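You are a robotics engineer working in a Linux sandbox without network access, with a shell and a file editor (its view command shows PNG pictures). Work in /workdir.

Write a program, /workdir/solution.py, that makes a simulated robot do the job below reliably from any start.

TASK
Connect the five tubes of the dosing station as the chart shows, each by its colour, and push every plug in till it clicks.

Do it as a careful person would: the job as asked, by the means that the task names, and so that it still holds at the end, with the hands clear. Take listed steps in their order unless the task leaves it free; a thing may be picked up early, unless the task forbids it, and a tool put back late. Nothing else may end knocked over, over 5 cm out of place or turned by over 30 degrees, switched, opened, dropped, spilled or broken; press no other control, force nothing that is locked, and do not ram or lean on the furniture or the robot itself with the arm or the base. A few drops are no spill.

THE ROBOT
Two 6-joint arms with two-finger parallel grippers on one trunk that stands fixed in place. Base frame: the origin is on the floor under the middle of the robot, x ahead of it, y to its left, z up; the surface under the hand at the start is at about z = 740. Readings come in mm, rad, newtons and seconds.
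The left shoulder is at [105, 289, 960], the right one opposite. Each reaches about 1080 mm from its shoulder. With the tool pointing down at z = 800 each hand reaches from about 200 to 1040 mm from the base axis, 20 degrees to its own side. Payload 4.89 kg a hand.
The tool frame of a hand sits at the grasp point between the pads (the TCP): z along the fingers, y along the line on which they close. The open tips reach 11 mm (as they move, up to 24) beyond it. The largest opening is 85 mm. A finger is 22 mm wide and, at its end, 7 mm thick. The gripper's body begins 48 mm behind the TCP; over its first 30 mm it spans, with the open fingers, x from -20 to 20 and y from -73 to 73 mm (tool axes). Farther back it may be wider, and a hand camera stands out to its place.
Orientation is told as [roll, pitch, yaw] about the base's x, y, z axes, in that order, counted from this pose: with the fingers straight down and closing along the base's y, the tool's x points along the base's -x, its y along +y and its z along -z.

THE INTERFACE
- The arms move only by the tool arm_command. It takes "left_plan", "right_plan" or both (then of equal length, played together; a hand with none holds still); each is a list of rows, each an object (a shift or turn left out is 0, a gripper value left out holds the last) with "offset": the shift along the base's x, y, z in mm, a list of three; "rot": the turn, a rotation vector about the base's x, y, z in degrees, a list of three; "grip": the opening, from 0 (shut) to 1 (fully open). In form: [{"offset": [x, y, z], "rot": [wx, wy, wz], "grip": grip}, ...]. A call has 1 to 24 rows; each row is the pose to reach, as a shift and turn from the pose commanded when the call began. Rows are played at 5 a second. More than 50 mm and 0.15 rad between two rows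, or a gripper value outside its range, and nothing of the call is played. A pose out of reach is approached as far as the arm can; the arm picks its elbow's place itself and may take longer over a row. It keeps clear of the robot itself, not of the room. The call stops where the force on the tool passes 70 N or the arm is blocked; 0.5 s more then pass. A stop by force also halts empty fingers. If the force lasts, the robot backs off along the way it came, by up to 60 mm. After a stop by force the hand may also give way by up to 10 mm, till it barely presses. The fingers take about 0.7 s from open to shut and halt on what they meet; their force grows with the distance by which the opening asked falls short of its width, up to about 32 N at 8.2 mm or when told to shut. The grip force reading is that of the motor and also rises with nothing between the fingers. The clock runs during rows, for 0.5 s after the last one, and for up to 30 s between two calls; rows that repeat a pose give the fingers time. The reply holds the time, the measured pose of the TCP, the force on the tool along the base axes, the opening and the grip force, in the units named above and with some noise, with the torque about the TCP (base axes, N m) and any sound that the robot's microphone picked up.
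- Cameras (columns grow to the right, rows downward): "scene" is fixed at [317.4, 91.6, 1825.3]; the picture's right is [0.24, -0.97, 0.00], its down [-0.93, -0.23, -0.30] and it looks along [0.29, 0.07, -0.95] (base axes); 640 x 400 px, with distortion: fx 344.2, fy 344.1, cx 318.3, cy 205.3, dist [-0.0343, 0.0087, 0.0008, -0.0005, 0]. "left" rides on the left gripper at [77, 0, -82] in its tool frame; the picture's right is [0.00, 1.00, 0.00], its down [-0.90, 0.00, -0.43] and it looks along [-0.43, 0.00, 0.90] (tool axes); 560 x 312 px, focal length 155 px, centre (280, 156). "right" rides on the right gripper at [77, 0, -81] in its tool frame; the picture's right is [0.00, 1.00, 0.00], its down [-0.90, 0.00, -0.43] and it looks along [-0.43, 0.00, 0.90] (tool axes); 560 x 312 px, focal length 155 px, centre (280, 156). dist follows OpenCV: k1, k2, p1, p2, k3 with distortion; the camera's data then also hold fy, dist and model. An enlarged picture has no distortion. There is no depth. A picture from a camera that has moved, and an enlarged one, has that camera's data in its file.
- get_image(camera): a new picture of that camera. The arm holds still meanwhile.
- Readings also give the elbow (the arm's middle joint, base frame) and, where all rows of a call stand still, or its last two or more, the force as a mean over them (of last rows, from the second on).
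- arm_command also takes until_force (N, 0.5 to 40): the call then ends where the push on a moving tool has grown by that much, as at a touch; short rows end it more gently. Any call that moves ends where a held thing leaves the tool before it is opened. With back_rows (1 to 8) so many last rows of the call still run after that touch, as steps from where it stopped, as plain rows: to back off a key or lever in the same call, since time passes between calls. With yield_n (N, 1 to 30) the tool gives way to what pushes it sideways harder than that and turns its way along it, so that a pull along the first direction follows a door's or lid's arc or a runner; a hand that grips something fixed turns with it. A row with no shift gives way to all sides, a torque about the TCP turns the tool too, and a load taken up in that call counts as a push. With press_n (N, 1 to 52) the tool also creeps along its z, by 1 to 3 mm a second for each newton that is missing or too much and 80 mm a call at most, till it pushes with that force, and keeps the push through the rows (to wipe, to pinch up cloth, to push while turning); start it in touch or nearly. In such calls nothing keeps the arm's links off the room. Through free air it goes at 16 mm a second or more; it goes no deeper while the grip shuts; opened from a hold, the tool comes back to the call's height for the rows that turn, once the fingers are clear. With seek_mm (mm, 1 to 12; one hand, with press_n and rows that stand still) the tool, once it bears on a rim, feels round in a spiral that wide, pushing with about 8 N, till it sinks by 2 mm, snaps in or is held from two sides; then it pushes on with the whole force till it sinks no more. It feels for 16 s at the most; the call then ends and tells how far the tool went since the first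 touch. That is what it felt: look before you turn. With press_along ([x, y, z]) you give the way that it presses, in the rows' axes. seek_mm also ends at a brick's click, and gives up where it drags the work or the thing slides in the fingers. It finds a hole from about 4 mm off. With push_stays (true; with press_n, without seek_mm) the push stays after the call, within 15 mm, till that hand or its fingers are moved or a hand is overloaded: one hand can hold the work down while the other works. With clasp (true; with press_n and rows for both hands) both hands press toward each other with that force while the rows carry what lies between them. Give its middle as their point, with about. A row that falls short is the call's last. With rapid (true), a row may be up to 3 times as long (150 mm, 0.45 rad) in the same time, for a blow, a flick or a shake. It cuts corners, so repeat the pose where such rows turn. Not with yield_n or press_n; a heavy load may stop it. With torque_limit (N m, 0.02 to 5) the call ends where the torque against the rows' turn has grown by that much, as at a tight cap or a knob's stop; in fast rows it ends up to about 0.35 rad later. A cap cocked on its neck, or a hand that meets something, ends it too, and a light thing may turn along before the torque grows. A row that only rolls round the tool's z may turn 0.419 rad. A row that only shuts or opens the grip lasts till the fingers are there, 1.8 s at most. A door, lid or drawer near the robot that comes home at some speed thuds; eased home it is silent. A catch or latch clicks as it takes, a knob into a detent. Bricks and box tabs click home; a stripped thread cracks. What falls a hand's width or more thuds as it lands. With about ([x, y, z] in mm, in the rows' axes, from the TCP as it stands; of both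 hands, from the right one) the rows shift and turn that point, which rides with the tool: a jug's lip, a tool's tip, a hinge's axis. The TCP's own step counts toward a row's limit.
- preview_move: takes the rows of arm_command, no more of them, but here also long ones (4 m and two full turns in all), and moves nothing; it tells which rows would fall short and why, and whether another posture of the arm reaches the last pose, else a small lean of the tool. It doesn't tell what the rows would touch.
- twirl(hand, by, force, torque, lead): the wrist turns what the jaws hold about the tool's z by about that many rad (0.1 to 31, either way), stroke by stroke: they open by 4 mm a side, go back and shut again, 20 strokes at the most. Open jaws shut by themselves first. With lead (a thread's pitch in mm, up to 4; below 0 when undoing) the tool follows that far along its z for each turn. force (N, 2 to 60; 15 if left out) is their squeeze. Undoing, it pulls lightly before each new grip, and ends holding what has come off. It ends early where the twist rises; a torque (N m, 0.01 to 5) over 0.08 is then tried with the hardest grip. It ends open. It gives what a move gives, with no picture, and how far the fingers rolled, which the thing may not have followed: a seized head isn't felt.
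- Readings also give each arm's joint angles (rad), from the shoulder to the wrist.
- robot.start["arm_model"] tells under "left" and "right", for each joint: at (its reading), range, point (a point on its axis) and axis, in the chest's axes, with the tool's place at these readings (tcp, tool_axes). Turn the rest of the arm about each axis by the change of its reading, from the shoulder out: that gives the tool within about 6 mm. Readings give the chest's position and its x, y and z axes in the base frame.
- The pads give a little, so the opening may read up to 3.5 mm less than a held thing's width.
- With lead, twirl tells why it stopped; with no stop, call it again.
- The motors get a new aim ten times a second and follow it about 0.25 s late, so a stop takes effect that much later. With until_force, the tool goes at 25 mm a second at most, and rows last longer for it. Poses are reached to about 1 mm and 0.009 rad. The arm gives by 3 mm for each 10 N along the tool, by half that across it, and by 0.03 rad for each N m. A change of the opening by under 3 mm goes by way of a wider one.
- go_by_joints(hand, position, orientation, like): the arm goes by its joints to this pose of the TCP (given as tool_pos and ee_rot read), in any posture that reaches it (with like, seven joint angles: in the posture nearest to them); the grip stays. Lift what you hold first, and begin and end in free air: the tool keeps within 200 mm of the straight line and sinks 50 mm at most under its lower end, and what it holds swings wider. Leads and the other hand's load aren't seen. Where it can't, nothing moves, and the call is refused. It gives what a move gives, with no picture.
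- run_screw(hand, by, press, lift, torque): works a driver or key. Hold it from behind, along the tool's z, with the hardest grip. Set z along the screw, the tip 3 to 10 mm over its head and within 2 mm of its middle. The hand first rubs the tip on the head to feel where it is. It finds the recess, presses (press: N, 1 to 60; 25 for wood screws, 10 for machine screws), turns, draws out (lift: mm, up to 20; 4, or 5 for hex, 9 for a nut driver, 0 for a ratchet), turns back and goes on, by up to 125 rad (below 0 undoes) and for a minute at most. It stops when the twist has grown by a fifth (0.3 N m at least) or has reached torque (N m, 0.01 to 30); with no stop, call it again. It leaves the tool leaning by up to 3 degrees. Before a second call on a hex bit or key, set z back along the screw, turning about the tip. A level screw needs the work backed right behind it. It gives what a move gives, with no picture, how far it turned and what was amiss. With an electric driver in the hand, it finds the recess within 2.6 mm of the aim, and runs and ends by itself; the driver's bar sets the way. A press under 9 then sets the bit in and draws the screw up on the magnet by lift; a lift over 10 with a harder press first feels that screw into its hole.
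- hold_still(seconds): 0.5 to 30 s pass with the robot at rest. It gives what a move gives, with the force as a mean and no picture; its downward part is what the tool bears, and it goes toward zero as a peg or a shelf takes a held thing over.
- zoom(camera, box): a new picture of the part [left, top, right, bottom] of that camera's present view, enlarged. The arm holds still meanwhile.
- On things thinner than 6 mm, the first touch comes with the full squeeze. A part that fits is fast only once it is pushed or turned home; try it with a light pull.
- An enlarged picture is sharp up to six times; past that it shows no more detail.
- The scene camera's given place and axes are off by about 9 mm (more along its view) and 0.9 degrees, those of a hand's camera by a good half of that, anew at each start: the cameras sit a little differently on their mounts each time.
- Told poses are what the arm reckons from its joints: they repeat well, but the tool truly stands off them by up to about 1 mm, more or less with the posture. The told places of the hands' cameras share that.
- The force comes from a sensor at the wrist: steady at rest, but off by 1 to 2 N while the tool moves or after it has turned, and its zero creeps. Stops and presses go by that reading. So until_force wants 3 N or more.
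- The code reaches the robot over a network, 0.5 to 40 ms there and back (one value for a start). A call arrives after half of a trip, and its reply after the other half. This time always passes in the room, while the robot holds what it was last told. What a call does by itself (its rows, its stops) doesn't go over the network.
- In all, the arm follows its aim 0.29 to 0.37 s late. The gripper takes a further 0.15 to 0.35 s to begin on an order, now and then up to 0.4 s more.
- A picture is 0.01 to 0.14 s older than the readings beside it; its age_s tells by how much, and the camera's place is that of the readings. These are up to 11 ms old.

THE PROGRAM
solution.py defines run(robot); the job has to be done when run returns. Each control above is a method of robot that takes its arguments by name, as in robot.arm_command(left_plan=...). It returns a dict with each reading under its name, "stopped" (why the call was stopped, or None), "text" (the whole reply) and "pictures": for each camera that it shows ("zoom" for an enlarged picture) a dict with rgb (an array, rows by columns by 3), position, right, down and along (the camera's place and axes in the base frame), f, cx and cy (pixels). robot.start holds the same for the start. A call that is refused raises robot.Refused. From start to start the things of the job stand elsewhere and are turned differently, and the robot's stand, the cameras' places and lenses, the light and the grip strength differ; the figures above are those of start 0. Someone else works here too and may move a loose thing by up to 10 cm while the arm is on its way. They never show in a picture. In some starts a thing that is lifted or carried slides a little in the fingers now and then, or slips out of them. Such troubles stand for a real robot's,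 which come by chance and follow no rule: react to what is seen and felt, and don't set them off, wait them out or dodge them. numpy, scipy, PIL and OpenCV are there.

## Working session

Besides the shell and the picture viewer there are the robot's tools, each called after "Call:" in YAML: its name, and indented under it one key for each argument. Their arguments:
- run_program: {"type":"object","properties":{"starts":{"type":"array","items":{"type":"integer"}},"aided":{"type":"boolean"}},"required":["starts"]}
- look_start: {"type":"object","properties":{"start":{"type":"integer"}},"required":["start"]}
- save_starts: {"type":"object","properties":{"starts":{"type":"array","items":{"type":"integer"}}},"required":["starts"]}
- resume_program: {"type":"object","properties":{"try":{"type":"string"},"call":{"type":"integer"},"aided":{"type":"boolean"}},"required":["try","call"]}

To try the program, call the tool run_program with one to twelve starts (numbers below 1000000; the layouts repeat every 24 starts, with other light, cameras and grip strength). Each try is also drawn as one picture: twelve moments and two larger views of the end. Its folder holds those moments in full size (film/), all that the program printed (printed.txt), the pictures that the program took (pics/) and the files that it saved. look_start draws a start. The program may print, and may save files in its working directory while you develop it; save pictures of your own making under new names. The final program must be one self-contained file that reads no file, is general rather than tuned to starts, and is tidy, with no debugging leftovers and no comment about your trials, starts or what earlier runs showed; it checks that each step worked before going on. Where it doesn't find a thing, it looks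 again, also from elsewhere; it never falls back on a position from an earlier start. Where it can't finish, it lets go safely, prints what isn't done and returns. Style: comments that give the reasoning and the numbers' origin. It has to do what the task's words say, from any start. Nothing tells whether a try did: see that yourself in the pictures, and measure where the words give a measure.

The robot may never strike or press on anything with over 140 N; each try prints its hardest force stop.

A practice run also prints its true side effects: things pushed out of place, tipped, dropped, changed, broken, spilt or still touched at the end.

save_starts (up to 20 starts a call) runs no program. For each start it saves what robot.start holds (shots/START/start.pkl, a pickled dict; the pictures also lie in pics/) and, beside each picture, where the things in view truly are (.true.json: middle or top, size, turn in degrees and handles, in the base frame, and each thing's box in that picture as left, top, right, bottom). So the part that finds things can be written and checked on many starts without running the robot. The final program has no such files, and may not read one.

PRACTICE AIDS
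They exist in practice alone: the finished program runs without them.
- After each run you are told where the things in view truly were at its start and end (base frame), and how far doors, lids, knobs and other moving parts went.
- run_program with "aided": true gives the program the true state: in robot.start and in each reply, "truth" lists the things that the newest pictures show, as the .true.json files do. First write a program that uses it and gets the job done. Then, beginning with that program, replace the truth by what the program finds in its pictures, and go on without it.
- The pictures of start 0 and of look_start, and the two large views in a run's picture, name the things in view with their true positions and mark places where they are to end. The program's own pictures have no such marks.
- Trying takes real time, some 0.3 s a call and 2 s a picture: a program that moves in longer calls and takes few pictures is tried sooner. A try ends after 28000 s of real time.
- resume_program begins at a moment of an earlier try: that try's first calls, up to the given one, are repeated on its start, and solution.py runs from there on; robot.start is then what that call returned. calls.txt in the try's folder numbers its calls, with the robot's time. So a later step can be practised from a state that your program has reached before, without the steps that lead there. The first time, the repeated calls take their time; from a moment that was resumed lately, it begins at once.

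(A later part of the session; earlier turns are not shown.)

```bash
cd /workdir && cat src/00_head.py src/10_geom.py src/25_station.py
```

```text
"""Connects the five tubes of the dosing station.

The hand cameras find the station and are calibrated on the sockets of its feed unit. Then one
plug after the other is gripped, carried to its socket and pushed in till it clicks. The table is
looked over anew before each plug, since moving one tube moves others. A plug that the fingers
can't get at is first pulled to a free place by its tube. Lengths are in mm, angles in degrees.
"""
import itertools
from dataclasses import dataclass, field, replace

import cv2
import numpy as np
from scipy import ndimage
from scipy.optimize import least_squares
from scipy.spatial.transform import Rotation

# The station's make. Sizes were measured by triangulation in calibrated pictures.
TABLE_Z = 740.0
SOCKET_Z = TABLE_Z + 50
HOLE_R = 4.2
RING_Z, RING_R = TABLE_Z + 112, 33.0    # the coloured ring on each pump
RING_BACK = 92.0                        # how far the ring's middle lies behind the pump's face
BLOCK, BLOCK_HALF = 40.0, 16.0          # a can's socket sits in a block that stands out from it
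# The units from left to right: name, kind, usual place left of the row's middle, width, height,
# and the sockets with their places left of the unit's middle.
UNITS = (
    ('DEV can', 'can', 345, 95, 221, {'OUT': 0}),
    ('DEV pump', 'pump', 220, 115, 104, {'IN': 30, 'OUT': -30}),
    ('WATER can', 'can', 95, 95, 221, {'OUT': 0}),
    ('FEED', 'feed', -58, 172, 104, {'DEV': 56, 'RINSE': 0, 'GUM': -56}),
    ('GUM pump', 'pump', -221, 115, 104, {'OUT': 30, 'IN': -30}),
    ('GUM can', 'can', -345, 95, 221, {'OUT': 0}),
)
# The chart on the wall: a tube's colour, its left socket and its right socket.
BLUE, WHITE, YELLOW = COLOURS = range(3)
COLOUR_NAMES = ('blue', 'white', 'yellow')
CHART = (
    (BLUE, 'DEV can OUT', 'DEV pump IN'),
    (BLUE, 'DEV pump OUT', 'FEED DEV'),
    (WHITE, 'WATER can OUT', 'FEED RINSE'),
    (YELLOW, 'FEED GUM', 'GUM pump OUT'),
    (YELLOW, 'GUM pump IN', 'GUM can OUT'),
)

# A plug is a six-sided body with a nozzle in front and a boot behind. Places along it count from
# the body's middle.
BODY_HALF, BODY_R, NOZZLE_END, BOOT_END = 15.0, 9.3, 30.0, 26.0
PLUG_Z = TABLE_Z + 8.1                  # the axis of a plug that lies on one of its flats
TUBE_R, TUBE_LENGTH = 3.1, 329.0        # the length from boot to boot
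TRACE_STEP = 5.0

# The hands, in the tool's axes. The camera's mount is as given, less the error found at each start.
FINGER_TIP, FINGER_HALF, FINGER_THICK = 24.0, 11.0, 7.0
CAMERA_PLACE = np.array([77.2, 0.0, -81.7])
CAMERA_AXES = np.array([[0, 1, 0], [-0.9026, 0, -0.4305], [-0.4305, 0, 0.9026]]).T
CAMERA_F, CAMERA_SIZE = 155.1, np.array([560.0, 312.0])
FULL_OPENING = 85.0

# The arms, from robot.start['arm_model']: the left one's upright axis at the shoulder's height,
# the way from the TCP to the wrist, the wrist's link, and its distance from the arm's plane.
ARM_BASE = np.array([60.0, 420.0, 960.0])
WRIST_BACK, WRIST_LINK, WRIST_ASIDE = 242.0, 100.0, 134.0
ARM_REACH = 795.0                       # links of 425 and 392, not quite stretched
WRIST_TURN = 165.0                      # the last joint's range is 175 either way
UP = np.array([0., 0., 1.])
TOOL_DOWN = np.diag([-1., 1., -1.])     # the tool's axes at roll = pitch = yaw = 0


def unit(v):
    return v / np.linalg.norm(v, axis=-1, keepdims=True)


def heading(deg, pitch=0.0):
    """Unit vector at this angle from the base's x, pitched up by so many degrees."""
    a, p = np.radians(deg), np.radians(pitch)
    return np.array([np.cos(a) * np.cos(p), np.sin(a) * np.cos(p), np.sin(p)])


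def angle_of(v):
    return float(np.degrees(np.arctan2(v[1], v[0])))


def wrap(deg):
    return (deg + 180.0) % 360.0 - 180.0


def tool_axes(pose):
    """A pose is the TCP's x, y, z and the hand's yaw, tilt and roll; also takes rows of poses.

    The hand faces along yaw, leans back by tilt and, about the facing line, to the right by roll.
    """
    angles = np.asarray(pose, float)[..., [3, 5, 4]] * [1, 1, -1]
    return Rotation.from_euler('ZXY', angles, degrees=True).as_matrix() @ TOOL_DOWN


def pose_with(in_tool, at, yaw, tilt, roll=0.0):
    """The pose that puts a point of the tool at a place."""
    pose = np.array([0, 0, 0, yaw, tilt, roll], float)
    pose[:3] = at - tool_axes(pose) @ in_tool
    return pose


def shifted(pose, by):
    return pose + np.array([*by, 0, 0, 0])


def in_steps(poses, length, angle):
    """The poses along straight lines between the given ones, from the first step on."""
    steps = []
    for a, b in zip(poses, poses[1:]):
        count = np.ceil(max(np.linalg.norm((b - a)[:3]) / length, np.abs(b - a)[3:].sum() / angle, 1))
        steps += [a + (b - a) * (k + 1) / count for k in range(int(count))]
    return np.array(steps)


def camera_pose(tcp, tool, fix):
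    axes = tool @ CAMERA_AXES
    return tcp + tool @ CAMERA_PLACE + axes @ fix[3:], axes @ Rotation.from_rotvec(fix[:3]).as_matrix()


class View:
    """A hand camera's picture; fix is the mount's error (turn and shift in the camera's axes).

    The camera's place is reckoned from the TCP's reading, so that what is seen and where the
    fingers go share the arm's own error.
    """

    def __init__(self, picture, tcp, fix):
        self.rgb = np.asarray(picture['rgb'], np.float32)
        self.f = float(picture['f'])
        # The given centre counts from the picture's edge, OpenCV from the first pixel's middle.
        self.centre = np.array([picture['cx'], picture['cy']], float) - 0.5
        u, _, vt = np.linalg.svd(np.array([picture[k] for k in ('right', 'down', 'along')], float).T)
        self.tcp, self.tool = np.array(tcp, float), u @ vt @ CAMERA_AXES.T
        self.correct(fix)

    def correct(self, fix):
        self.place, self.axes = camera_pose(self.tcp, self.tool, fix)

    def project(self, points):
        q = (np.asarray(points, float) - self.place) @ self.axes
        return self.centre + self.f * q[..., :2] / np.maximum(q[..., 2:], 1e-3)

    def ray(self, pixel):
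        xy = (np.asarray(pixel, float) - self.centre) / self.f
        return unit(np.concatenate([xy, np.ones_like(xy[..., :1])], -1) @ self.axes.T)

    def at_height(self, point, z):
        """The point at height z that looks the same as the given one."""
        d = np.asarray(point, float) - self.place
        return self.place + d * (z - self.place[2]) / np.minimum(d[..., 2:], -1e-3)

    def sees(self, points, margin=0):
        uv = self.project(points)
        size = np.array(self.rgb.shape[1::-1]) - 1
        return np.all((uv >= margin) & (uv <= size - margin), -1)

    def before_fingers(self, points):
        """The fingers fill the picture's lower part; what lies above their tips is never hidden."""
        tip = self.tcp + self.tool @ [FINGER_HALF, 0, FINGER_TIP]
        return self.project(points)[..., 1] < self.project(tip)[1]

    def relative(self, station):
        """The picture divided by the table's colour in it."""
        rows, columns = np.mgrid[0:self.rgb.shape[0]:4, 0:self.rgb.shape[1]:4]
        points = self.at_height(self.place + self.ray(np.stack([columns, rows], -1)), TABLE_Z)
        table = station.on_table(points, 5) & (points[..., 0] < station.face_x()) & self.before_fingers(points)
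        pixels = self.rgb[rows, columns] + 8
        return (self.rgb + 8) / np.median(pixels[table] if table.sum() > 50 else pixels.reshape(-1, 3), 0)

    def sample(self, points, image=None):
        """The picture's values at a two-dimensional array of points in space."""
        uv = np.clip(self.project(points), -9, 9999).astype(np.float32)
        return cv2.remap(self.rgb if image is None else image, uv[..., 0], uv[..., 1],
                         cv2.INTER_LINEAR, borderMode=cv2.BORDER_REPLICATE)


def grid(origin, down, across, rows, columns):
    return (np.asarray(origin, float) + np.arange(rows)[:, None, None] * np.asarray(down, float)
            + np.arange(columns)[None, :, None] * np.asarray(across, float))


def peaks(score, size, floor, most):
    """Row and column of the highest local maxima."""
    rows, columns = np.nonzero((score == ndimage.maximum_filter(score, size)) & (score > floor))
    best = np.argsort(-score[rows, columns])[:most]
    return list(zip(rows[best], columns[best]))


def peak_index(values):
    """Where each row has its maximum, to a fraction of a sample, and that maximum."""
    k = np.clip(np.argmax(values, 1), 1, values.shape[1] - 2)
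    a, b, c = (values[np.arange(len(k)), k + j] for j in (-1, 0, 1))
    return k + np.clip(0.5 * (a - c) / np.minimum(a - 2 * b + c, -1e-9), -1, 1), b
@dataclass
class Unit:
    """A can, a pump or the feed unit. All stand loose; place is the middle of the sockets' face."""
    name: str
    kind: str
    width: float
    height: float
    sockets: dict
    place: np.ndarray
    yaw: float = 0.0

    @property
    def axes(self):
        return np.array([heading(self.yaw), heading(self.yaw + 90), UP]).T

    def point(self, back, left, z):
        return self.place + self.axes @ [back, left, z - SOCKET_Z]

    def boxes(self):
        """Middle and half size of the boxes that it fills; all units are 160 mm deep."""
        front = BLOCK if self.kind == 'can' else 0.0
        boxes = [(self.point((front + 160) / 2, 0, TABLE_Z + self.height / 2),
                  np.array([160 - front, self.width, self.height]) / 2)]
        if self.kind == 'can':
            boxes.append((self.point(BLOCK / 2, 0, SOCKET_Z), np.array([BLOCK / 2, BLOCK_HALF, BLOCK_HALF])))
        return boxes


class Station:
    """The units, the table's edges and the wall that runs along the table's left edge."""

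    def __init__(self, middle):
        self.units = {name: Unit(name, kind, width, height, sockets, np.array([middle[0], middle[1] + left, SOCKET_Z]))
                      for name, kind, left, width, height, sockets in UNITS}
        # By the station's make; measure_edges() puts in what is seen.
        self.front, self.left, self.right = middle[0] - 310, middle[1] + 450, middle[1] - 440

    def unit_of(self, socket):
        return self.units[socket.rsplit(' ', 1)[0]]

    def hole(self, socket):
        name, port = socket.rsplit(' ', 1)
        return self.units[name].point(0, self.units[name].sockets[port], SOCKET_Z)

    def seated_plug(self, socket, colour):
        yaw = self.unit_of(socket).yaw
        return Plug(colour, self.hole(socket) - heading(yaw) * BODY_HALF, yaw, score=1.0, socket=socket)

    def face_x(self):
        return float(np.median([unit.place[0] for unit in self.units.values()]))

    def on_table(self, points, margin):
        x, y = points[..., 0], points[..., 1]
        return ((x > self.front + margin) & (x < self.face_x() + 70)
                & (y > self.right + margin) & (y < self.left - margin))

    def box_corners(self):
        signs = np.array(list(itertools.product((-1, 1), repeat=3)))
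        return [middle + signs * (half + 1.5) @ unit.axes.T
                for unit in self.units.values() for middle, half in unit.boxes()]

    def distance(self, points):
        """Each point's distance from the nearest unit or from the wall, below 0 inside them."""
        nearest = self.left + 5 - points[..., 1]
        for unit in self.units.values():
            for middle, half in unit.boxes():
                over = np.abs((points - middle) @ unit.axes) - half
                nearest = np.minimum(nearest, np.linalg.norm(np.maximum(over, 0), axis=-1) + np.minimum(over.max(-1), 0))
        return nearest

    def measure_edges(self, views):
        """Takes each edge of the table where its colour ends, within 70 mm of the expected place."""
        middle = (self.left + self.right) / 2
        strips = {'front': ([self.front + 70, middle - 300], [-1, 0, 0], [0, 3, 0], 200),
                  'left': ([self.front + 60, self.left - 70], [0, 1, 0], [2, 0, 0], 100),
                  'right': ([self.front + 60, self.right + 70], [0, -1, 0], [2, 0, 0], 100)}
        for name, (start, outward, along, count) in strips.items():
            points = grid([*start, TABLE_Z], outward, along, 140, count)
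            colours = np.full((*points.shape[:2], 3), np.nan)
            for view in views:
                seen = view.sees(points, 1) & view.before_fingers(points)
                colours[seen] = np.log(view.sample(points, view.relative(self)))[seen]
            rows = np.flatnonzero(np.isfinite(colours[..., 0]).sum(1) > count / 4)
            if len(rows) > 30:
                profile = np.nanmedian(colours[rows], 1)
                # The table is bluish grey; floor, wall and the table's wooden rim are all warmer.
                warming = ndimage.gaussian_filter1d(profile[:, 0] - profile[:, 2], 2, order=1, mode='nearest')
                if warming.max() > 0.012:
                    first = np.argmax(warming > 0.5 * warming.max())
                    row = rows[first + np.argmax(warming[first:first + 6])]
                    setattr(self, name, float(points[row, 0, 0 if name == 'front' else 1]))


def find_pump_rings(view):
    """The middle of the row of sockets from the blue and the yellow ring on the pumps, or None."""
    step = 3.0
    points = grid([view.place[0] + 100, view.place[1] - 550, RING_Z], [step, 0, 0], [0, step, 0], 180, 370)
    colours = view.sample(points) + 8
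    seen = view.sees(points, 1)
    shares = colour_shares(colours / np.median(colours[seen], 0)) * seen[..., None]
    y, x = np.mgrid[-16:17, -16:17] * step
    r, quarter = np.hypot(x, y), (x > 0) * 2 + (y > 0)

    def rings(layer):
        def mean_over(mask):
            return cv2.filter2D(layer, -1, (mask / mask.sum()).astype(np.float32))
        score = np.min([mean_over((np.abs(r - RING_R) < 5) & (quarter == k)) for k in range(4)], 0) - mean_over(r < 15)
        return [(score[at], points[at]) for at in peaks(score, 11, 0.12, 4)]

    apart = UNITS[1][2] - UNITS[4][2]
    pairs = [(a[0] + b[0], a[1], b[1]) for a in rings(shares[..., BLUE]) for b in rings(shares[..., YELLOW])
             if abs(a[1][1] - b[1][1] - apart) < 50 and abs(a[1][0] - b[1][0]) < 120]
    if not pairs:
        return None
    _, blue, yellow = max(pairs, key=lambda pair: pair[0])
    log('rings', pairs)  #DBG
    # A unit can stand forward of the rail behind the row but not beyond it.
    return np.array([max(blue[0], yellow[0]) - RING_BACK, (blue[1] + yellow[1]) / 2])


def can_yaw(can, views):
    """The turn at which the edges of a can's socket block and of its foot fit the pictures best."""
    top, foot, half = SOCKET_Z + BLOCK_HALF, TABLE_Z + 3, BLOCK_HALF
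    edges = [((1.5, -12, top - 0.5), (1.5, 12, top - 0.5), 1.5), ((BLOCK, -12, top), (BLOCK, 12, top), 2),
             ((5, half - 0.5, top), (36, half - 0.5, top), 1), ((5, 0.5 - half, top), (36, 0.5 - half, top), 1),
             ((BLOCK + 2, -36, foot), (BLOCK + 2, 36, foot), 4)]
    yaws = np.arange(-30, 30.1, 0.5)
    votes = np.zeros(len(yaws))
    for view in views:
        colours = np.log(view.rgb + 12)
        for start, end, slack in edges:
            strength = []
            for yaw in yaws:
                a, b = (replace(can, yaw=yaw).point(*p) for p in (start, end))
                normal = unit(np.cross(b - a, a - view.place))
                strip = view.sample(grid(a - normal * (slack + 0.6), normal * 0.3, (b - a) / 23,
                                         int(2 * (slack + 0.6) / 0.3) + 1, 24), colours)
                # The median along the edge is deaf to a tube that crosses it.
                strength.append(np.linalg.norm(np.median(strip[3:] - strip[:-3], 1), axis=1).max())
            votes += np.array(strength) / (max(strength) + 0.15)
    return float(yaws[np.argmax(ndimage.gaussian_filter1d(votes, 2))])
```

```bash
cd /workdir && cat src/20_holes.py src/30_table.py src/35_fit.py
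```

```text
def find_holes(view, near, yaw, across, along):
    """Socket holes seen within so many mm (sideways, up and down) of a point on a face.

    A socket is a black disc in a lighter ring. Gives each one's middle on the face's plane.
    """
    step, rim = 0.5, 11
    side = heading(yaw + 90)
    rows, columns = int(2 * (along + rim) / step), int(2 * (across + rim) / step)
    points = grid(near - UP * (along + rim) - side * (across + rim), UP * step, side * step, rows, columns)
    grey = np.log(view.rgb.mean(2) + 12)
    face = view.sample(points, grey)
    y, x = np.mgrid[-20:21, -20:21] * step
    r, sector = np.hypot(x, y), ((np.arctan2(y, x) / np.pi + 1) * 4).astype(int) % 8

    def mean_over(mask):
        return cv2.filter2D(face, -1, (mask / mask.sum()).astype(np.float32))

    score = np.min([mean_over((r > 4.5) & (r < 9) & (sector == k)) for k in range(8)], 0) - mean_over(r < 3)
    score[~view.sees(points, 4)] = 0
    edge = int(rim / step)
    score = np.pad(score[edge:-edge, edge:-edge], edge)
    holes = [fit_hole(view, grey, points[at], side) for at in peaks(score, 13, 0.1, 12)]
    return [hole for hole in holes if hole is not None]


def fit_hole(view, grey, middle, side):
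    """Fits a circle to the black disc's edge; None if it is no round disc of a socket's size."""
    angles = np.linspace(0, 2 * np.pi, 36, endpoint=False)
    spokes = np.stack([np.cos(angles), np.sin(angles)], 1)
    radii = np.arange(1.5, 6.6, 0.125)
    plane = np.array([side, UP])
    for _ in range(3):
        profile = view.sample(middle + (spokes @ plane)[:, None] * radii[:, None], grey)
        index, _ = peak_index(ndimage.gaussian_filter1d(profile, 2, axis=1, order=1, mode='nearest'))
        found = radii[0] + 0.125 * index
        terms = np.column_stack([spokes, np.ones(len(angles))])
        weight = np.ones(len(angles))
        for _ in range(4):
            fit = np.linalg.lstsq(terms * weight[:, None], found * weight, rcond=None)[0]
            miss = np.abs(found - terms @ fit)
            weight = 1 / np.sqrt(1 + (miss / 0.2) ** 2)
        middle = middle + fit[:2] @ plane
    inside = profile[:, radii < fit[2] - 1.2]
    is_dark = inside.size > 0 and np.exp(inside.mean()) - 12 < 70
    print('      hole', middle.round(1), 'r %.2f miss %.2f dark %.0f' % (fit[2], np.percentile(miss, 80), np.exp(inside.mean()) - 12)) if VERBOSE else 0  #DBG
    if is_dark and abs(fit[2] / HOLE_R - 1) < 0.25 and np.percentile(miss, 80) < 0.35:
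        return middle
    return None
def ramp(values, low, high):
    return np.clip((values - low) / (high - low), 0, 1)


def colour_shares(relative):
    """How blue, white and yellow each pixel is, from its colour divided by the table's.

    Dividing takes out the camera's cast and brightness. Against the table, the log of blue over
    red is about 1.1 for blue tubes and -1.7 for yellow ones; white ones are 1.5 times as bright.
    """
    q = np.log(np.maximum(relative, 0.02))
    blueness = q[..., 2] - q[..., 0]
    return np.stack([ramp(blueness, 0.25, 0.7), ramp(np.minimum(q[..., 0], q[..., 2]), 0.08, 0.3),
                     ramp(-blueness, 0.5, 1.1)], -1).astype(np.float32)


@dataclass
class Plug:
    colour: int
    middle: np.ndarray
    yaw: float
    pitch: float = 0.0
    roll: float = 0.0
    score: float = 0.0
    socket: str = None      # set for a plug that is seated

    @property
    def axis(self):
        return heading(self.yaw, self.pitch)

    @property
    def axes(self):
        return Rotation.from_euler('ZYX', [self.yaw, -self.pitch, self.roll], degrees=True).as_matrix()

    def at(self, along):
        return self.middle + self.axis * along

    def moved(self, turn, shift):
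        yaw, dip, roll = Rotation.from_matrix(turn @ self.axes).as_euler('ZYX', degrees=True)
        return replace(self, middle=turn @ self.middle + shift, yaw=yaw, pitch=-dip, roll=roll)


@dataclass
class Tube:
    """A tube's middle line in steps of TRACE_STEP from its first plug; the last may be unseen."""
    colour: int
    path: np.ndarray
    plugs: list
    cost: float
    cover: float = field(default=0.0)   # about how many other tubes lie across it

    def reversed(self):
        return replace(self, path=self.path[::-1], plugs=self.plugs[::-1])


class TableMap:
    """The table from above at 1 mm a cell, from pictures taken at one place."""

    def __init__(self, views, station, low, high):
        self.eye = views[0]
        self.origin = np.array([low[0], low[1], PLUG_Z])
        rows, columns = np.ceil(np.subtract(high, low)).astype(int)
        points = grid(self.origin, [1, 0, 0], [0, 1, 0], rows, columns)
        self.bare = station.on_table(self.eye.at_height(points, TABLE_Z), 3).astype(np.uint8)
        for corners in station.box_corners():
            hull = cv2.convexHull(np.round(self.cell(corners)[:, ::-1]).astype(np.int32))
            cv2.fillConvexPoly(self.bare, hull, 0)
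        total, weights = np.zeros((rows, columns, 3), np.float32), np.zeros((rows, columns), np.float32)
        for view in views:
            seen = view.sees(points, 1) & view.before_fingers(points)
            weight = cv2.distanceTransform(np.pad(seen, 1).astype(np.uint8), cv2.DIST_L2, 3)[1:-1, 1:-1] ** 2
            total += (view.sample(points) + 8) * weight[..., None]
            weights += weight
        self.known = (self.bare > 0) & (weights > 0)
        self.relative = total / np.maximum(weights, 1e-6)[..., None]
        self.relative /= np.median(self.relative[self.known], 0)
        self.relative[~self.known] = 1
        self.relative /= self.shading()[..., None]
        self.shares = colour_shares(self.relative) * self.known[..., None]
        self.filled = cv2.GaussianBlur(self.shares.max(2), (0, 0), 0.8) > 0.5

    def shading(self):
        """The table's own brightness from place to place; tubes are too thin to change a median."""
        small = self.relative[::4, ::4, 1].copy()
        nearest = ndimage.distance_transform_edt(~self.known[::4, ::4], return_distances=False, return_indices=True)
        small = cv2.GaussianBlur(ndimage.median_filter(small[tuple(nearest)], 25, mode='reflect'), (0, 0), 3)
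        return cv2.resize(np.clip(small, 0.75, 1.4), self.known.shape[::-1])

    def cell(self, points):
        return (self.eye.at_height(points, PLUG_Z) - self.origin)[..., :2]

    def read(self, layer, points, outside=0):
        cells = np.moveaxis(self.cell(points), -1, 0)
        return ndimage.map_coordinates(np.asarray(layer, np.float32), cells, order=1, cval=outside)

    def find_plugs(self, colour):
        """Loose plugs of a colour: a filled oblong with a tube at one end and none at the other."""
        own = self.shares[..., colour]
        # Where another colour lies on top, this one may well be beneath.
        maybe = np.maximum(own, 0.75 * np.delete(self.shares, colour, 2).max(2))
        along, across = np.mgrid[-36:37, -16:17].reshape(2, -1)
        side = np.abs(across)
        parts = {'body': (np.abs(along) <= 13) & (side <= 7),
                 'boot': (along <= -17) & (side <= np.where(along < -26, 1, 3)),
                 'front': (along >= 20) & (along <= 28) & (side <= 8),
                 'shoulders': (along <= -21) & (along >= -28) & (side >= 7) & (side <= 9),
                 'left': (np.abs(along) <= 14) & (across >= 13),
                 'right': (np.abs(along) <= 14) & (across <= -13)}

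        def rate(poses):
            cos, sin = np.cos(np.radians(poses[:, 2:])), np.sin(np.radians(poses[:, 2:]))
            rows, columns = poses[:, :1] + along * cos - across * sin, poses[:, 1:2] + along * sin + across * cos
            is_own, may_be = (cv2.remap(layer, columns.astype(np.float32), rows.astype(np.float32), cv2.INTER_LINEAR)
                              for layer in (own, maybe))
            mean = {name: is_own[:, part].mean(1) for name, part in parts.items()}
            body = 0.7 * may_be[:, parts['body']].mean(1) + 0.3 * mean['body']
            return (2 * body - 1 + 0.4 * (may_be[:, parts['boot']].mean(1) - 1) - 0.7 * mean['front']
                    - 0.3 * mean['shoulders'] - 0.2 * (mean['left'] + mean['right']))

        found = []
        coarse = np.array(list(itertools.product(range(-9, 10, 3), range(-9, 10, 3), range(0, 360, 15))), float)
        fine = np.array(list(itertools.product((-1, 0, 1), (-1, 0, 1), (-3, 0, 3))), float)
        # Blurred like this, a plug comes to 0.9 and a single tube to 0.45.
        for cell in peaks(cv2.GaussianBlur(own, (0, 0), 5), 13, 0.52, 24):
            poses = coarse + [*cell, 0]
            for scale in (1.5, 1.5, 1, 1, 0.5, 0.5, 0):
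                scores = rate(poses)
                poses = poses[np.argmax(scores)] + fine * scale
            found.append(Plug(colour, self.origin + [*poses[0, :2], 0], wrap(poses[0, 2]), score=scores.max()))
        plugs = []
        for plug in sorted(found, key=lambda p: -p.score):
            if plug.score > 0.35 and all(np.linalg.norm(plug.middle - p.middle) > 15 for p in plugs):
                plugs.append(plug)
        return plugs

    def ridge(self, colour):
        """1 on the middle line of a tube of this colour, less where one may be hidden."""
        own, other = (cv2.GaussianBlur(layer, (0, 0), 1.8)
                      for layer in (self.shares[..., colour], np.delete(self.shares, colour, 2).max(2)))
        return np.where(self.known, np.clip(own / 0.9 + 0.6 * other, 0, 1), 0.3).astype(np.float32)

    def trace(self, start, ends, ridge):
        """Follows the tube from a plug by a beam search over smooth lines.

        Gives the best Tube to each of the other plugs that a line reaches, by its index, and under
        None the best one that ends unseen.
        """
        turns = np.radians([-16, -9, -4, 0, 4, 9, 16])
        offsets = np.array(list(itertools.product((-2, 0, 2), np.radians([-10, 0, 10]))))
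        place = start.at(-BOOT_END) + offsets[:, :1] * heading(start.yaw + 90)
        course, cost = np.radians(start.yaw + 180) + offsets[:, 1], 0.1 * np.count_nonzero(offsets, 1)
        history, best = [(place, None)], {}

        def offer(key, total, index):
            if key not in best or total < best[key][0]:
                best[key] = total, len(history) - 1, index

        for step in range(1, int((TUBE_LENGTH + 50) / TRACE_STEP)):
            length = step * TRACE_STEP
            parent = np.repeat(np.arange(len(cost)), len(turns))
            turn = np.tile(turns, len(cost))
            course = course[parent] + turn
            place = place[parent] + TRACE_STEP * np.stack([np.cos(course), np.sin(course), 0 * course], 1)
            # From a socket the tube sinks to the table over about 240 mm.
            sunk = ramp(length, 0, 240 if start.socket else 40)
            place[:, 2] = start.middle[2] + (TABLE_Z + TUBE_R + 1 - start.middle[2]) * sunk ** 2 * (3 - 2 * sunk)
            cost = cost[parent] + 2 * (1 - self.read(ridge, place, 0.3)) + 0.5 * (turn / turns[-1]) ** 2
            order = np.argsort(cost)
            order = order[cost[order] < cost[order[0]] + 30]
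            bins = (np.round(place[order, 0] / 2.5) * 1e7 + np.round(place[order, 1] / 2.5) * 1e3
                    + np.round(course[order] % (2 * np.pi) / 0.12))
            keep = order[np.sort(np.unique(bins, return_index=True)[1])[:3000]]
            place, course, cost = place[keep], course[keep], cost[keep]
            history.append((place, parent[keep]))
            # The tubes' known length tells the right pairing where two of a colour cross.
            misfit = ((length - TUBE_LENGTH) / 12) ** 2
            for key, end in enumerate(ends):
                gap = np.linalg.norm((place - end.at(-BOOT_END))[:, :2], axis=1)
                near = np.flatnonzero((gap < 6) & (np.cos(course - np.radians(end.yaw)) > 0.75))
                if end is not start and not end.socket and len(near):
                    total = cost[near] + 0.2 * gap[near] + misfit
                    offer(key, total.min(), near[np.argmin(total)])
            if length <= TUBE_LENGTH:
                # A line may end early where it leaves what is seen, as over the table's edge.
                rest = (TUBE_LENGTH - length) / TRACE_STEP
                unseen = (self.read(self.known, place) < 0.5) & (length > 60)
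                total = cost + rest * np.where(unseen, 0.4, 1.2)
                offer(None, total.min(), np.argmin(total))
        tubes = {}
        for key, (total, step, index) in best.items():
            path = []
            for places, parents in history[step::-1]:
                path.append(places[index])
                index = None if parents is None else parents[index]
            tubes[key] = Tube(start.colour, np.array(path[::-1]), [start, None if key is None else ends[key]], total)
        return tubes

    def find_tubes(self, colour, count, seated):
        """The likeliest set of so many tubes of a colour; seated are the plugs of half-done ones."""
        ends = seated + self.find_plugs(colour)[:2 * count + 2]
        ridge = self.ridge(colour)
        options = []
        for first, start in enumerate(ends):
            for last, tube in self.trace(start, ends, ridge).items():
                doubt = sum(30 if plug is None else 25 * (1 - plug.score) for plug in tube.plugs)
                options.append((tube.cost + doubt, {first, last} - {None}, tube))
        best, least = [], np.inf
        for number in range(count + 1):
            for chosen in itertools.combinations(options, number):
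                used = [index for _, indices, _ in chosen for index in indices]
                # Two lines along one tube would explain it twice.
                twice = sum(share_of_path(a[2], b[2]) for a, b in itertools.combinations(chosen, 2))
                total = sum(option[0] for option in chosen) + 90 * (count - number) + 80 * twice
                if len(used) == len(set(used)) and set(range(len(seated))) <= set(used) and total < least:
                    best, least = [option[2] for option in chosen], total
        return best

    def count_cover(self, tubes):
        """Notes for each tube how many others lie on it; for equal colours that can't be seen."""
        for tube in tubes:
            line = np.vstack([[plug.at(u) for u in (-20, -10, 0, 10)] for plug in tube.plugs if plug] + [tube.path])
            for colour in COLOURS:
                if colour != tube.colour:
                    hidden = self.read(self.shares[..., colour] - self.shares[..., tube.colour], line)
                    tube.cover += float(hidden.max() > 0.6)
            tube.cover += sum(0.5 for other in tubes if other is not tube and other.colour == tube.colour
                              and gaps_between(tube.path, other.path).min() < 4.5)

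    def without(self, tube):
        """What else than this tube and its plugs fills the map."""
        own = np.zeros(self.filled.shape, np.uint8)

        def draw(points, width):
            cv2.polylines(own, [np.round(self.cell(points)[:, ::-1]).astype(np.int32)], False, 1, width)

        draw(tube.path, 11)
        for plug in filter(None, tube.plugs):
            draw(np.array([plug.at(-BOOT_END), plug.at(NOZZLE_END)]), 13)
            draw(np.array([plug.at(-BODY_HALF), plug.at(BODY_HALF)]), 24)
        return ndimage.binary_opening(self.filled & (own == 0), np.ones((2, 2)))


def gaps_between(points, others):
    """Each point's distance in plan from the nearest of the others."""
    return np.linalg.norm(points[:, None, :2] - others[None, :, :2], axis=2).min(1)


def share_of_path(tube, other):
    return max(np.mean(gaps_between(a.path, b.path) < 3) for a, b in ((tube, other), (other, tube)))
def plug_outline(plug, view):
    """Marks on the visible edges of a plug's body, in the plug's axes.

    Gives each mark's place, its edge's direction, whether that borders on the background, and the
    part it is on: -1 for the rear, 0 for the sides, 1 for the front.
    """
    eye = plug.axes.T @ (view.place - plug.middle)
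    corners = np.radians(np.arange(7) * 60.0)
    ring = BODY_R * np.stack([np.zeros(7), np.cos(corners), np.sin(corners)], 1)
    normals = unit(ring[:-1] + ring[1:])
    faces = normals @ eye > BODY_R * 0.866 + 0.06 * np.linalg.norm(eye)
    marks = []
    for k in range(6):
        if faces[k] or faces[k - 1]:
            marks += [(ring[k] + [u, 0, 0], [1.0, 0, 0], faces[k] != faces[k - 1], 0) for u in (-11, -5.5, 0, 5.5, 11)]
        for end in (-1, 1):
            cap = end * eye[0] > BODY_HALF + 0.06 * np.linalg.norm(eye)
            if faces[k] or cap:
                edge = ring[k + 1] - ring[k]
                marks += [(ring[k] + edge * part + [end * BODY_HALF, 0, 0], edge / BODY_R, faces[k] != cap, end)
                          for part in (0.2, 0.5, 0.8)]
    points, directions, outer, parts = (np.array(column) for column in zip(*marks))
    # The boot hides some of the outline or lies right behind it.
    boot = np.array([[-u, 0, 0] for u in np.arange(BODY_HALF, BOOT_END + 12, 2)])
    off_ray = np.linalg.norm(np.cross(boot[None] - eye, unit(points - eye)[:, None]), axis=2)
    keep = ~outer | (off_ray > np.linspace(7.2, 4.2, len(boot))).all(1)
    return points[keep], directions[keep], outer[keep], parts[keep]


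def fit_plug(prior, sigmas, starts, reaches, views, station):
    """Fits the body's edges to the pictures, from each of the starts; the best fit is returned.

    starts and sigmas hold changes of the prior: along, to the left, up, yaw, pitch and roll. Each
    round seeks edges within its reach: beyond 2 mm the colour's outline, else any sharp edge. The
    score is the share of the edges that were found where they should be.
    """
    layers = []
    for view in views:
        relative = view.relative(station)
        layers.append((colour_shares(relative)[..., prior.colour].copy(), np.sqrt(relative)))
    sigmas, frame = np.array(sigmas, float), prior.axes

    def placed(x):
        turn = Rotation.from_euler('ZYX', [x[3], -x[4], x[5]], degrees=True).as_matrix()
        return prior.middle + frame @ x[:3], frame @ turn

    def edges_near(plug, view, share, colours, reach):
        local, directions, outer, parts = plug_outline(plug, view)
        points, directions = plug.middle + local @ plug.axes.T, directions @ plug.axes.T
        normals = unit(np.cross(directions, points - view.place))
        normals *= np.sign(np.sum(normals * (points - plug.middle), 1))[:, None]
        steps, pitch = np.linspace(-reach - 1.5, reach + 1.5, 41, retstep=True)
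        lines = [points[:, None] + directions[:, None] * shift + normals[:, None] * steps[:, None]
                 for shift in (-1, 0, 1)]
        if reach > 2:
            values = -np.mean([view.sample(line, share) for line in lines], 0)
            slope = ndimage.gaussian_filter1d(values, 0.6 / pitch, axis=1, order=1, mode='nearest') * outer[:, None]
        else:
            values = np.mean([view.sample(line, colours) for line in lines], 0)
            slope = ndimage.gaussian_filter1d(values, 0.3 / pitch, axis=1, order=1, mode='nearest')
            slope = 2 * np.linalg.norm(slope, axis=2)
        # An edge is a peak of the slope; a shadow's soft border is steep all along.
        slope = (slope - np.median(slope, 1, keepdims=True)) / pitch
        is_peak = slope == ndimage.maximum_filter1d(slope, 3, axis=1)
        chosen = np.argmax(np.clip(slope, 0, 0.8) * is_peak * np.exp(-0.5 * (steps / reach) ** 2), 1)
        index, height = peak_index(np.where(np.abs(np.arange(41) - chosen[:, None]) <= 1, slope, -9))
        strength = ramp(height, 0.04, 0.3) * view.sees(points, 3) * (np.abs(index - 20) < 18)
        return local, normals, points + normals * (steps[0] + index * pitch)[:, None], strength, parts

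    def misses(x, local, normals, seen):
        middle, axes = placed(x)
        return np.sum((middle + local @ axes.T - seen) * normals, 1)

    best = None
    for x in np.array(starts, float):
        for reach in reaches:
            plug = Plug(prior.colour, x[:3], *x[3:]).moved(frame, prior.middle)
            found = [edges_near(plug, view, *layer, reach) for view, layer in zip(views, layers)]
            *marks, strength, parts = map(np.concatenate, zip(*found))
            miss = misses(x, *marks)
            slopes = np.stack([misses(x + 0.1 * e, *marks) - miss for e in np.eye(6)], 1) / 0.1
            step = np.zeros(6)
            for scale in (1.0, 0.5, 0.25):
                # Neighbouring marks err together, so each counts as if it were good to 0.5 mm.
                weight = strength / (1 + ((miss + slopes @ step) / (scale * reach)) ** 2) / 0.5 ** 2
                step = np.linalg.solve(slopes.T * weight @ slopes + np.diag(sigmas ** -2),
                                       -slopes.T * weight @ miss - x * sigmas ** -2)
            x = x + step
        plug = Plug(prior.colour, x[:3], *x[3:]).moved(frame, prior.middle)
        # The rear half is the part that the fingers don't shade.
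        top = plug.middle + grid([-14, -3, 0], [2, 0, 0], [0, 2, 0], 8, 4) @ frame.T + UP * 8
        filled = np.mean([view.sample(top, layer[0]).mean() for view, layer in zip(views, layers)])
        agreed = strength * (np.abs(misses(x, *marks)) < 0.35)
        plug.score = float(np.mean([agreed[parts == part].mean() for part in (-1, 0, 1)]) * min(1, filled / 0.5))
        merit = plug.score - 0.015 * np.sum((x / sigmas) ** 2)
        if best is None or merit > best[0]:
            best = merit, plug
    return best[1]
```

```bash
cd /workdir && cat src/40_hand.py src/45_plugging.py
```

```text
class Trouble(Exception):
    """A step didn't work; what was done so far stands."""


def hand_spheres(opening):
    """Middles and radii of spheres that fill the gripper, its camera and the wrist behind it."""
    half = opening / 2
    one_side = [(5, half + 2, 18, 6), (-5, half + 2, 18, 6), (0, half + 9, -2, 11), (0, half + 15, -20, 14),
                (0, half / 2 + 34, -46, 16), (0, 53, -72, 18)]
    spheres = np.array(one_side + [(x, -y, z, r) for x, y, z, r in one_side] + [
        (0, 0, -100, 42), (0, 0, -140, 42), (0, 0, -190, 42), (0, 0, -WRIST_BACK, 58),
        (-43, 0, -98, 18), (-43, 0, -116, 18), (77, 0, -95, 26)], float)
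    return spheres[:, :3], spheres[:, 3]


class Hand:
    """One arm with its gripper and camera."""

    def __init__(self, robot, name):
        self.robot, self.name = robot, name
        self.side = 1 if name == 'left' else -1
        self.fix = np.zeros(6)
        self.held = None        # the plug between the fingers, in the tool's axes
        self.note(robot.start)

    def note(self, reply):
        self.tcp = np.array(reply[self.name + '_tool_pos'], float)
        turn = Rotation.from_euler('xyz', reply[self.name + '_ee_rot'])
        self.tool = turn.as_matrix() @ TOOL_DOWN
        yaw, roll, lean = turn.as_euler('ZXY', degrees=True)
        self.pose = self.unwound(np.array([*self.tcp, yaw, -lean, roll]))
        self.force = np.array(reply[self.name + '_ft_force'], float)
        self.opening = float(reply[self.name + '_opening'])

    def hold(self, plug):
        self.held = plug.moved(self.tool.T, -self.tool.T @ self.tcp)

    def plug(self):
        return self.held.moved(self.tool, self.tcp)

    def arm(self, poses):
        """The direction of the arm's plane, and the joint at the forearm's end with its cap."""
        along_tool = tool_axes(poses)[..., 2]
        wrist = poses[..., :3] - WRIST_BACK * along_tool
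        x, y, _ = np.moveaxis(wrist - ARM_BASE * [1, self.side, 1], -1, 0)
        plane = np.arctan2(y, x) + self.side * np.arcsin(WRIST_ASIDE / np.maximum(np.hypot(x, y), WRIST_ASIDE))
        normal = np.stack([-np.sin(plane), np.cos(plane), 0 * plane], -1)
        joint = wrist - WRIST_LINK * unit(np.cross(along_tool, normal))
        return np.degrees(plane), joint + self.side * WRIST_ASIDE * normal, joint + self.side * 147 * normal

    def unwound(self, poses):
        """The same poses with their yaw counted the way that the wrist can turn."""
        poses = np.array(poses, float)
        plane = self.arm(poses)[0]
        poses[..., 3] = plane + wrap(poses[..., 3] - plane)
        return poses

    def clearance(self, poses, opening, station):
        """How far hand and wrist stay from the units and the wall; -100 where out of reach."""
        poses = np.atleast_2d(poses)
        plane, joint, cap = self.arm(poses)
        middles, radii = hand_spheres(opening)
        if self.held:
            middles, radii = np.vstack([middles, self.held.at(NOZZLE_END - 4)]), np.append(radii, 4)
        points = poses[:, None, :3] + np.einsum('nij,kj->nki', tool_axes(poses), middles)
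        room = (station.distance(np.concatenate([points, cap[:, None]], 1)) - [*radii, 40]).min(1)
        reached = ((np.linalg.norm(joint - ARM_BASE * [1, self.side, 1], axis=1) < ARM_REACH)
                   & (np.abs(poses[:, 3] - plane) < WRIST_TURN))
        return np.where(reached, room, -100)

    def command(self, rows, **options):
        reply = self.robot.arm_command(**{self.name + '_plan': rows}, **options)
        self.note(reply)
        log('    %s %d rows' % (self.name, len(rows)), options, 't', reply['t'], self.pose.round(1), 'F', self.force, 'w', self.opening, reply['stopped'] or '', reply.get('heard') or '')  #DBG
        return reply

    def follow(self, poses, opening=None, step=45.0, **options):
        """Goes through the poses on straight lines. Gives why it stopped, or None."""
        # A row may be 50 mm and 8.6 degrees long; the rest is for the arm's lag at a call's end.
        steps = in_steps([self.pose, *poses], step, 7.5)
        for first in range(0, len(steps), 24):
            if np.linalg.norm(steps[first, :3] - self.tcp) > 50:
                return 'fell short'
            rows = [{'offset': (pose[:3] - self.tcp).tolist(),
                     'rot': Rotation.from_matrix(tool_axes(pose) @ self.tool.T).as_rotvec(degrees=True).tolist(),
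                     **({} if opening is None else {'grip': opening / FULL_OPENING})}
                    for pose in steps[first:first + 24]]
            stopped = self.command(rows, **options)['stopped']
            if stopped:
                return stopped
        miss = np.abs(self.pose - steps[-1])
        return 'fell short' if miss[:3].max() > 8 or miss[3:].max() > 4 else None

    def push(self, way, step, **options):
        """Shifts the aim in rows of about step mm, whatever the arm has given under load."""
        count = int(np.clip(np.ceil(np.linalg.norm(way) / step), 1, 24))
        return self.command([{'offset': (np.asarray(way) * (k + 1) / count).tolist()} for k in range(count)], **options)

    def grip(self, opening):
        self.command([{'grip': opening / FULL_OPENING}] * 2)

    def look(self, point, times):
        """A picture enlarged so many times about a point in space."""
        place, axes = camera_pose(self.tcp, self.tool, self.fix)
        x, y, depth = (point - place) @ axes
        half = CAMERA_SIZE / 2 / times
        middle = np.clip(CAMERA_SIZE / 2 + CAMERA_F * np.array([x, y]) / max(depth, 1), half, CAMERA_SIZE - half)
        return self.zoom([*(middle - half), *(middle + half)])

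    def zoom(self, box):
        picture = self.robot.zoom(camera=self.name, box=[float(edge) for edge in box])['pictures']['zoom']
        return View(picture, self.tcp, self.fix)

    def route(self, goal, opening, station, lowest, fits=None):
        """Poses that lead to the goal clear of the units and the wall, crossing no lower than lowest.

        The hand rises, backs away as far as need be, turns on its way and comes down again. fits
        may tell how many mm a line of poses has to spare in some other respect.
        """
        ends = [self.pose, goal]
        needed = min(10.0, self.clearance(ends, opening, station).min() - 1)
        heights = [max(lowest - pose[2], 0) * UP for pose in ends]
        detours = [np.array(d, float) for d in itertools.product((0, -40, -100), (0, -50, -130), (0, 60, 200))]
        options = sorted(itertools.product(detours, repeat=2), key=lambda pair: np.linalg.norm(pair, axis=1).sum())
        best = None
        for pair in options:
            # At the top the hand stands right over the start and the goal, lest it sweep the table.
            over = [shifted(pose, height) for pose, height in zip(ends, heights)]
            poses = [over[0], shifted(over[0], pair[0]), shifted(over[1], pair[1]), over[1], goal]
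            line = in_steps([self.pose, *poses], 15, 8)
            spare = self.clearance(line, opening, station).min() - needed
            if fits:
                spare = min(spare, fits(line))
            if best is None or spare > best[0]:
                best = spare, poses
            if spare >= 0:
                break
        if best[0] + needed < min(needed, 0) - 3:
            raise Trouble('no free way for the %s hand' % self.name)
        poses = [self.pose, *best[1]]
        return [b for a, b in zip(poses, poses[1:]) if np.abs(b - a).max() > 0.01] or [goal]

    def travel(self, goal, station, opening=None):
        """Takes the empty hand to a pose; on the way its tips stay 60 mm over the seated plugs."""
        widest = max(self.opening, opening or 0)
        poses = self.route(self.unwound(goal), widest, station, SOCKET_Z + 70 + FINGER_TIP)
        if self.follow(poses, opening):
            raise Trouble('the %s hand was stopped on its way' % self.name)
GRIP_AT = -4.0          # so far behind the body's middle, the fingers end 7 mm before the unit's face
PLUG_OPENING = 26.0     # leaves 3.7 mm on each side of a plug
CARRY_Z = SOCKET_Z + 42  # a carried plug and the finger tips pass 20 mm over the seated plugs
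SEATED_DEPTH = NOZZLE_END - BODY_HALF


def grip_pose(point, yaw, tilt, roll, opening):
    """The pose with the point between the pads and the tips 7 mm below it, but 1 mm off the table."""
    pose = np.array([0, 0, 0, yaw, tilt, roll], float)
    x, y, z = tool_axes(pose)[2]
    lowest_corner = FINGER_HALF * abs(x) + (opening / 2 + FINGER_THICK) * abs(y)
    tips = max(TABLE_Z + 1 + lowest_corner, point[2] - 7)
    return pose_with([0, 0, FINGER_TIP - (tips - point[2]) / z], point, yaw, tilt, roll)


def backed(pose, by):
    return shifted(pose, -by * tool_axes(pose)[:, 2])


def let_go(hand, opening):
    hand.grip(opening)
    hand.held = None
    hand.follow([backed(hand.pose, 70)])


def close_on(hand, pose, widths):
    """Comes down to the pose and shuts the fingers; what they meet must be within the widths."""
    opening = hand.opening
    hand.follow([backed(pose, 22)])
    hand.follow([pose], step=4, until_force=8)
    short = np.linalg.norm(hand.tcp - pose[:3])
    if short < 5:
        hand.grip(0)
    if short >= 5 or not widths[0] < hand.opening < widths[1]:
        log('grip failed', short, hand.opening)  #DBG
        let_go(hand, opening)
        raise Trouble('the fingers met something else')


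def pick_plug(hand, plug, pose, station):
    """Grips a plug from about the given pose, after two looks at it on the way down."""
    hand.travel(backed(pose, 110), station, PLUG_OPENING)
    views = [hand.look(plug.middle, 5)]
    plug = fit_plug(plug, [6, 6, 1, 12, 2, 5], np.outer([0, -5, 5], np.eye(6)[0]), views, station)
    log('seen', plug)  #DBG
    show('far', draw_fit(views[0], plug))  #DBG
    if plug.score < 0.35:
        raise Trouble('the plug is not where it was')

    def pose_for(plug):
        yaw = pose[3] + wrap(plug.yaw - pose[3])
        return grip_pose(plug.at(GRIP_AT), yaw, *pose[4:], PLUG_OPENING)

    hand.follow([backed(pose_for(plug), 50)])
    views.append(hand.look(plug.middle, 4.5))
    plug = fit_plug(plug, [5, 5, 4, 10, 8, 15], np.outer([0, -20, 20], np.eye(6)[5]), views, station)
    log('seen', plug)  #DBG
    show('near', draw_fit(views[1], plug))  #DBG
    if plug.score < 0.35 or hand.clearance(pose_for(plug), PLUG_OPENING, station)[0] < 0:
        raise Trouble('the plug is not where it was')
    # The body is 16 mm across its flats and 18.6 across its corners.
    close_on(hand, pose_for(plug), (13.5, 20.5))
    hand.hold(plug)


def plug_pose(hand, nozzle, yaw, roll):
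    """The pose that holds the plug level along yaw, with its nozzle's end at a place."""
    x, _, z = hand.held.axis
    return hand.unwound(pose_with(hand.held.at(NOZZLE_END), nozzle, yaw, np.degrees(np.arctan2(z, -x)), roll))


def seating_roll(hand, pose_at, station):
    """The roll that leaves most room, from 35 mm before the socket till home, and that room."""
    rolls = (0, 8, -8, 15, -15, 22, 30)
    rooms = [hand.clearance([pose_at(gap, roll) for gap in (35, -SEATED_DEPTH)], 28, station).min() for roll in rolls]
    best = np.argmax(np.minimum(rooms, 12) - 0.05 * np.abs(rolls))
    return rolls[best], rooms[best]


def look_at_held(hand, towards, station):
    """Measures how the plug lies in the fingers, where it may have slid."""
    if not 13.5 < hand.opening < 20.5:
        raise Trouble('the plug slipped out')
    view = hand.look((hand.plug().at(-BOOT_END) + towards) / 2, 3)
    # The pads keep it in their middle plane.
    hand.held = replace(hand.held, middle=hand.held.middle * [1, 0, 1], yaw=180.0, roll=180.0)
    starts = [[0] * 6, [0, 0, 0, 0, 0, 28], [6, 0, 0, 0, 0, 0], [-6, 0, 0, 0, 0, 0],
              [0, 0, 4, 0, 0, 0], [0, 0, -4, 0, 0, 0], [0, 0, 0, 0, 14, 0], [0, 0, 0, 0, -14, 0]]
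    plug = fit_plug(hand.plug(), [6, 0.4, 3, 1, 12, 25], starts, [view], station)
    if plug.score < 0.3:
        show('badheld', draw_fit(view, plug))  #DBG
        raise Trouble('the plug is not seen between the fingers')
    hand.hold(plug)
    log('held', hand.held)  #DBG
    return view


def carry_to(hand, socket, anchor, station):
    """Brings the held plug before its socket; anchor is the tube's other plug if that is seated."""
    hole, yaw = station.hole(socket), station.unit_of(socket).yaw

    def pose_at(gap, roll):
        return plug_pose(hand, hole - gap * heading(yaw), yaw, roll)

    def slack(poses):
        # A tube leaves a boot straight for about 25 mm.
        ends = poses[:, :3] + tool_axes(poses) @ hand.held.at(-BOOT_END - 25)
        return TUBE_LENGTH - 50 - np.linalg.norm(ends - anchor.at(-BOOT_END - 25), axis=1)[2:].max() + 8

    goal = pose_at(35, seating_roll(hand, pose_at, station)[0])
    poses = hand.route(goal, hand.opening, station, goal[2] + CARRY_Z - SOCKET_Z, slack if anchor else None)
    # Dragging a tube takes under 2 N; one that is caught must not pull at a unit.
    if hand.follow(poses, until_force=9):
        raise Trouble('the tube caught on something')


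def line_up(hand, socket, station):
    """Looks at plug and hole together, twice, and brings the nozzle's end right before the hole."""
    unit_ = station.unit_of(socket)
    axis = heading(unit_.yaw)

    def pose_at(gap, roll):
        return plug_pose(hand, station.hole(socket) - gap * axis, unit_.yaw, roll)

    for gap, across in ((16, 14), (4, 4)):
        view = look_at_held(hand, station.hole(socket), station)
        holes = [view.at_height(hole, SOCKET_Z) for hole in find_holes(view, station.hole(socket), unit_.yaw, across, across / 2)]
        show('aim', draw_fit(view, hand.plug(), holes))  #DBG
        if holes:
            log('hole off', holes[0] - station.hole(socket))  #DBG
            unit_.place = unit_.place + holes[0] - station.hole(socket)
        elif gap > 10:
            raise Trouble('the socket is not where it was')
        roll, room = seating_roll(hand, pose_at, station)
        log('roll', roll, 'room', room)  #DBG
        hand.follow([pose_at(gap, roll)], step=10)


def push_home(hand, socket, station):
    """Pushes till the latch clicks, which takes 10 to 13 N."""
    unit_ = station.unit_of(socket)
    hole, axis, rest = station.hole(socket), heading(unit_.yaw), hand.force

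    def depth():
        return (hand.plug().at(NOZZLE_END) - hole) @ axis

    def give_way():
        # The arm gives 0.15 mm a newton sideways; going half of that along eases a plug that rubs.
        load = hand.force - rest
        return 0.1 * (load - axis * (load @ axis))

    aside = hole - hand.plug().at(NOZZLE_END) + axis * depth()
    log('aside', aside, 'depth', depth())  #DBG
    clicked = hand.push(axis * (8 - depth()) + 0.6 * aside, 1, until_force=8).get('heard') == 'snap'
    log('depth', depth())  #DBG
    if depth() < 4.5 and not clicked:
        clicked = hand.command([{}] * 3, press_n=16, seek_mm=4, press_along=axis.tolist()).get('heard') == 'snap'
        log('sought, depth', depth())  #DBG
    while not clicked and 4.5 < depth() < SEATED_DEPTH + 40 and (rest - hand.force) @ axis < 26:
        way = max(SEATED_DEPTH + 1.5 - depth(), 2)
        clicked = hand.push(axis * way + give_way(), 1, until_force=16).get('heard') == 'snap'
        log('depth', depth())  #DBG
    if not clicked:
        hand.push(-axis * (depth() + 25), 2, until_force=12)
        raise Trouble('the plug did not click')
    # What it went beyond its length, the unit has slid.
    unit_.place = unit_.place + axis * max(depth() - SEATED_DEPTH - 2, 0)
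    hand.push(0.15 * (hand.force - rest), 2)
```

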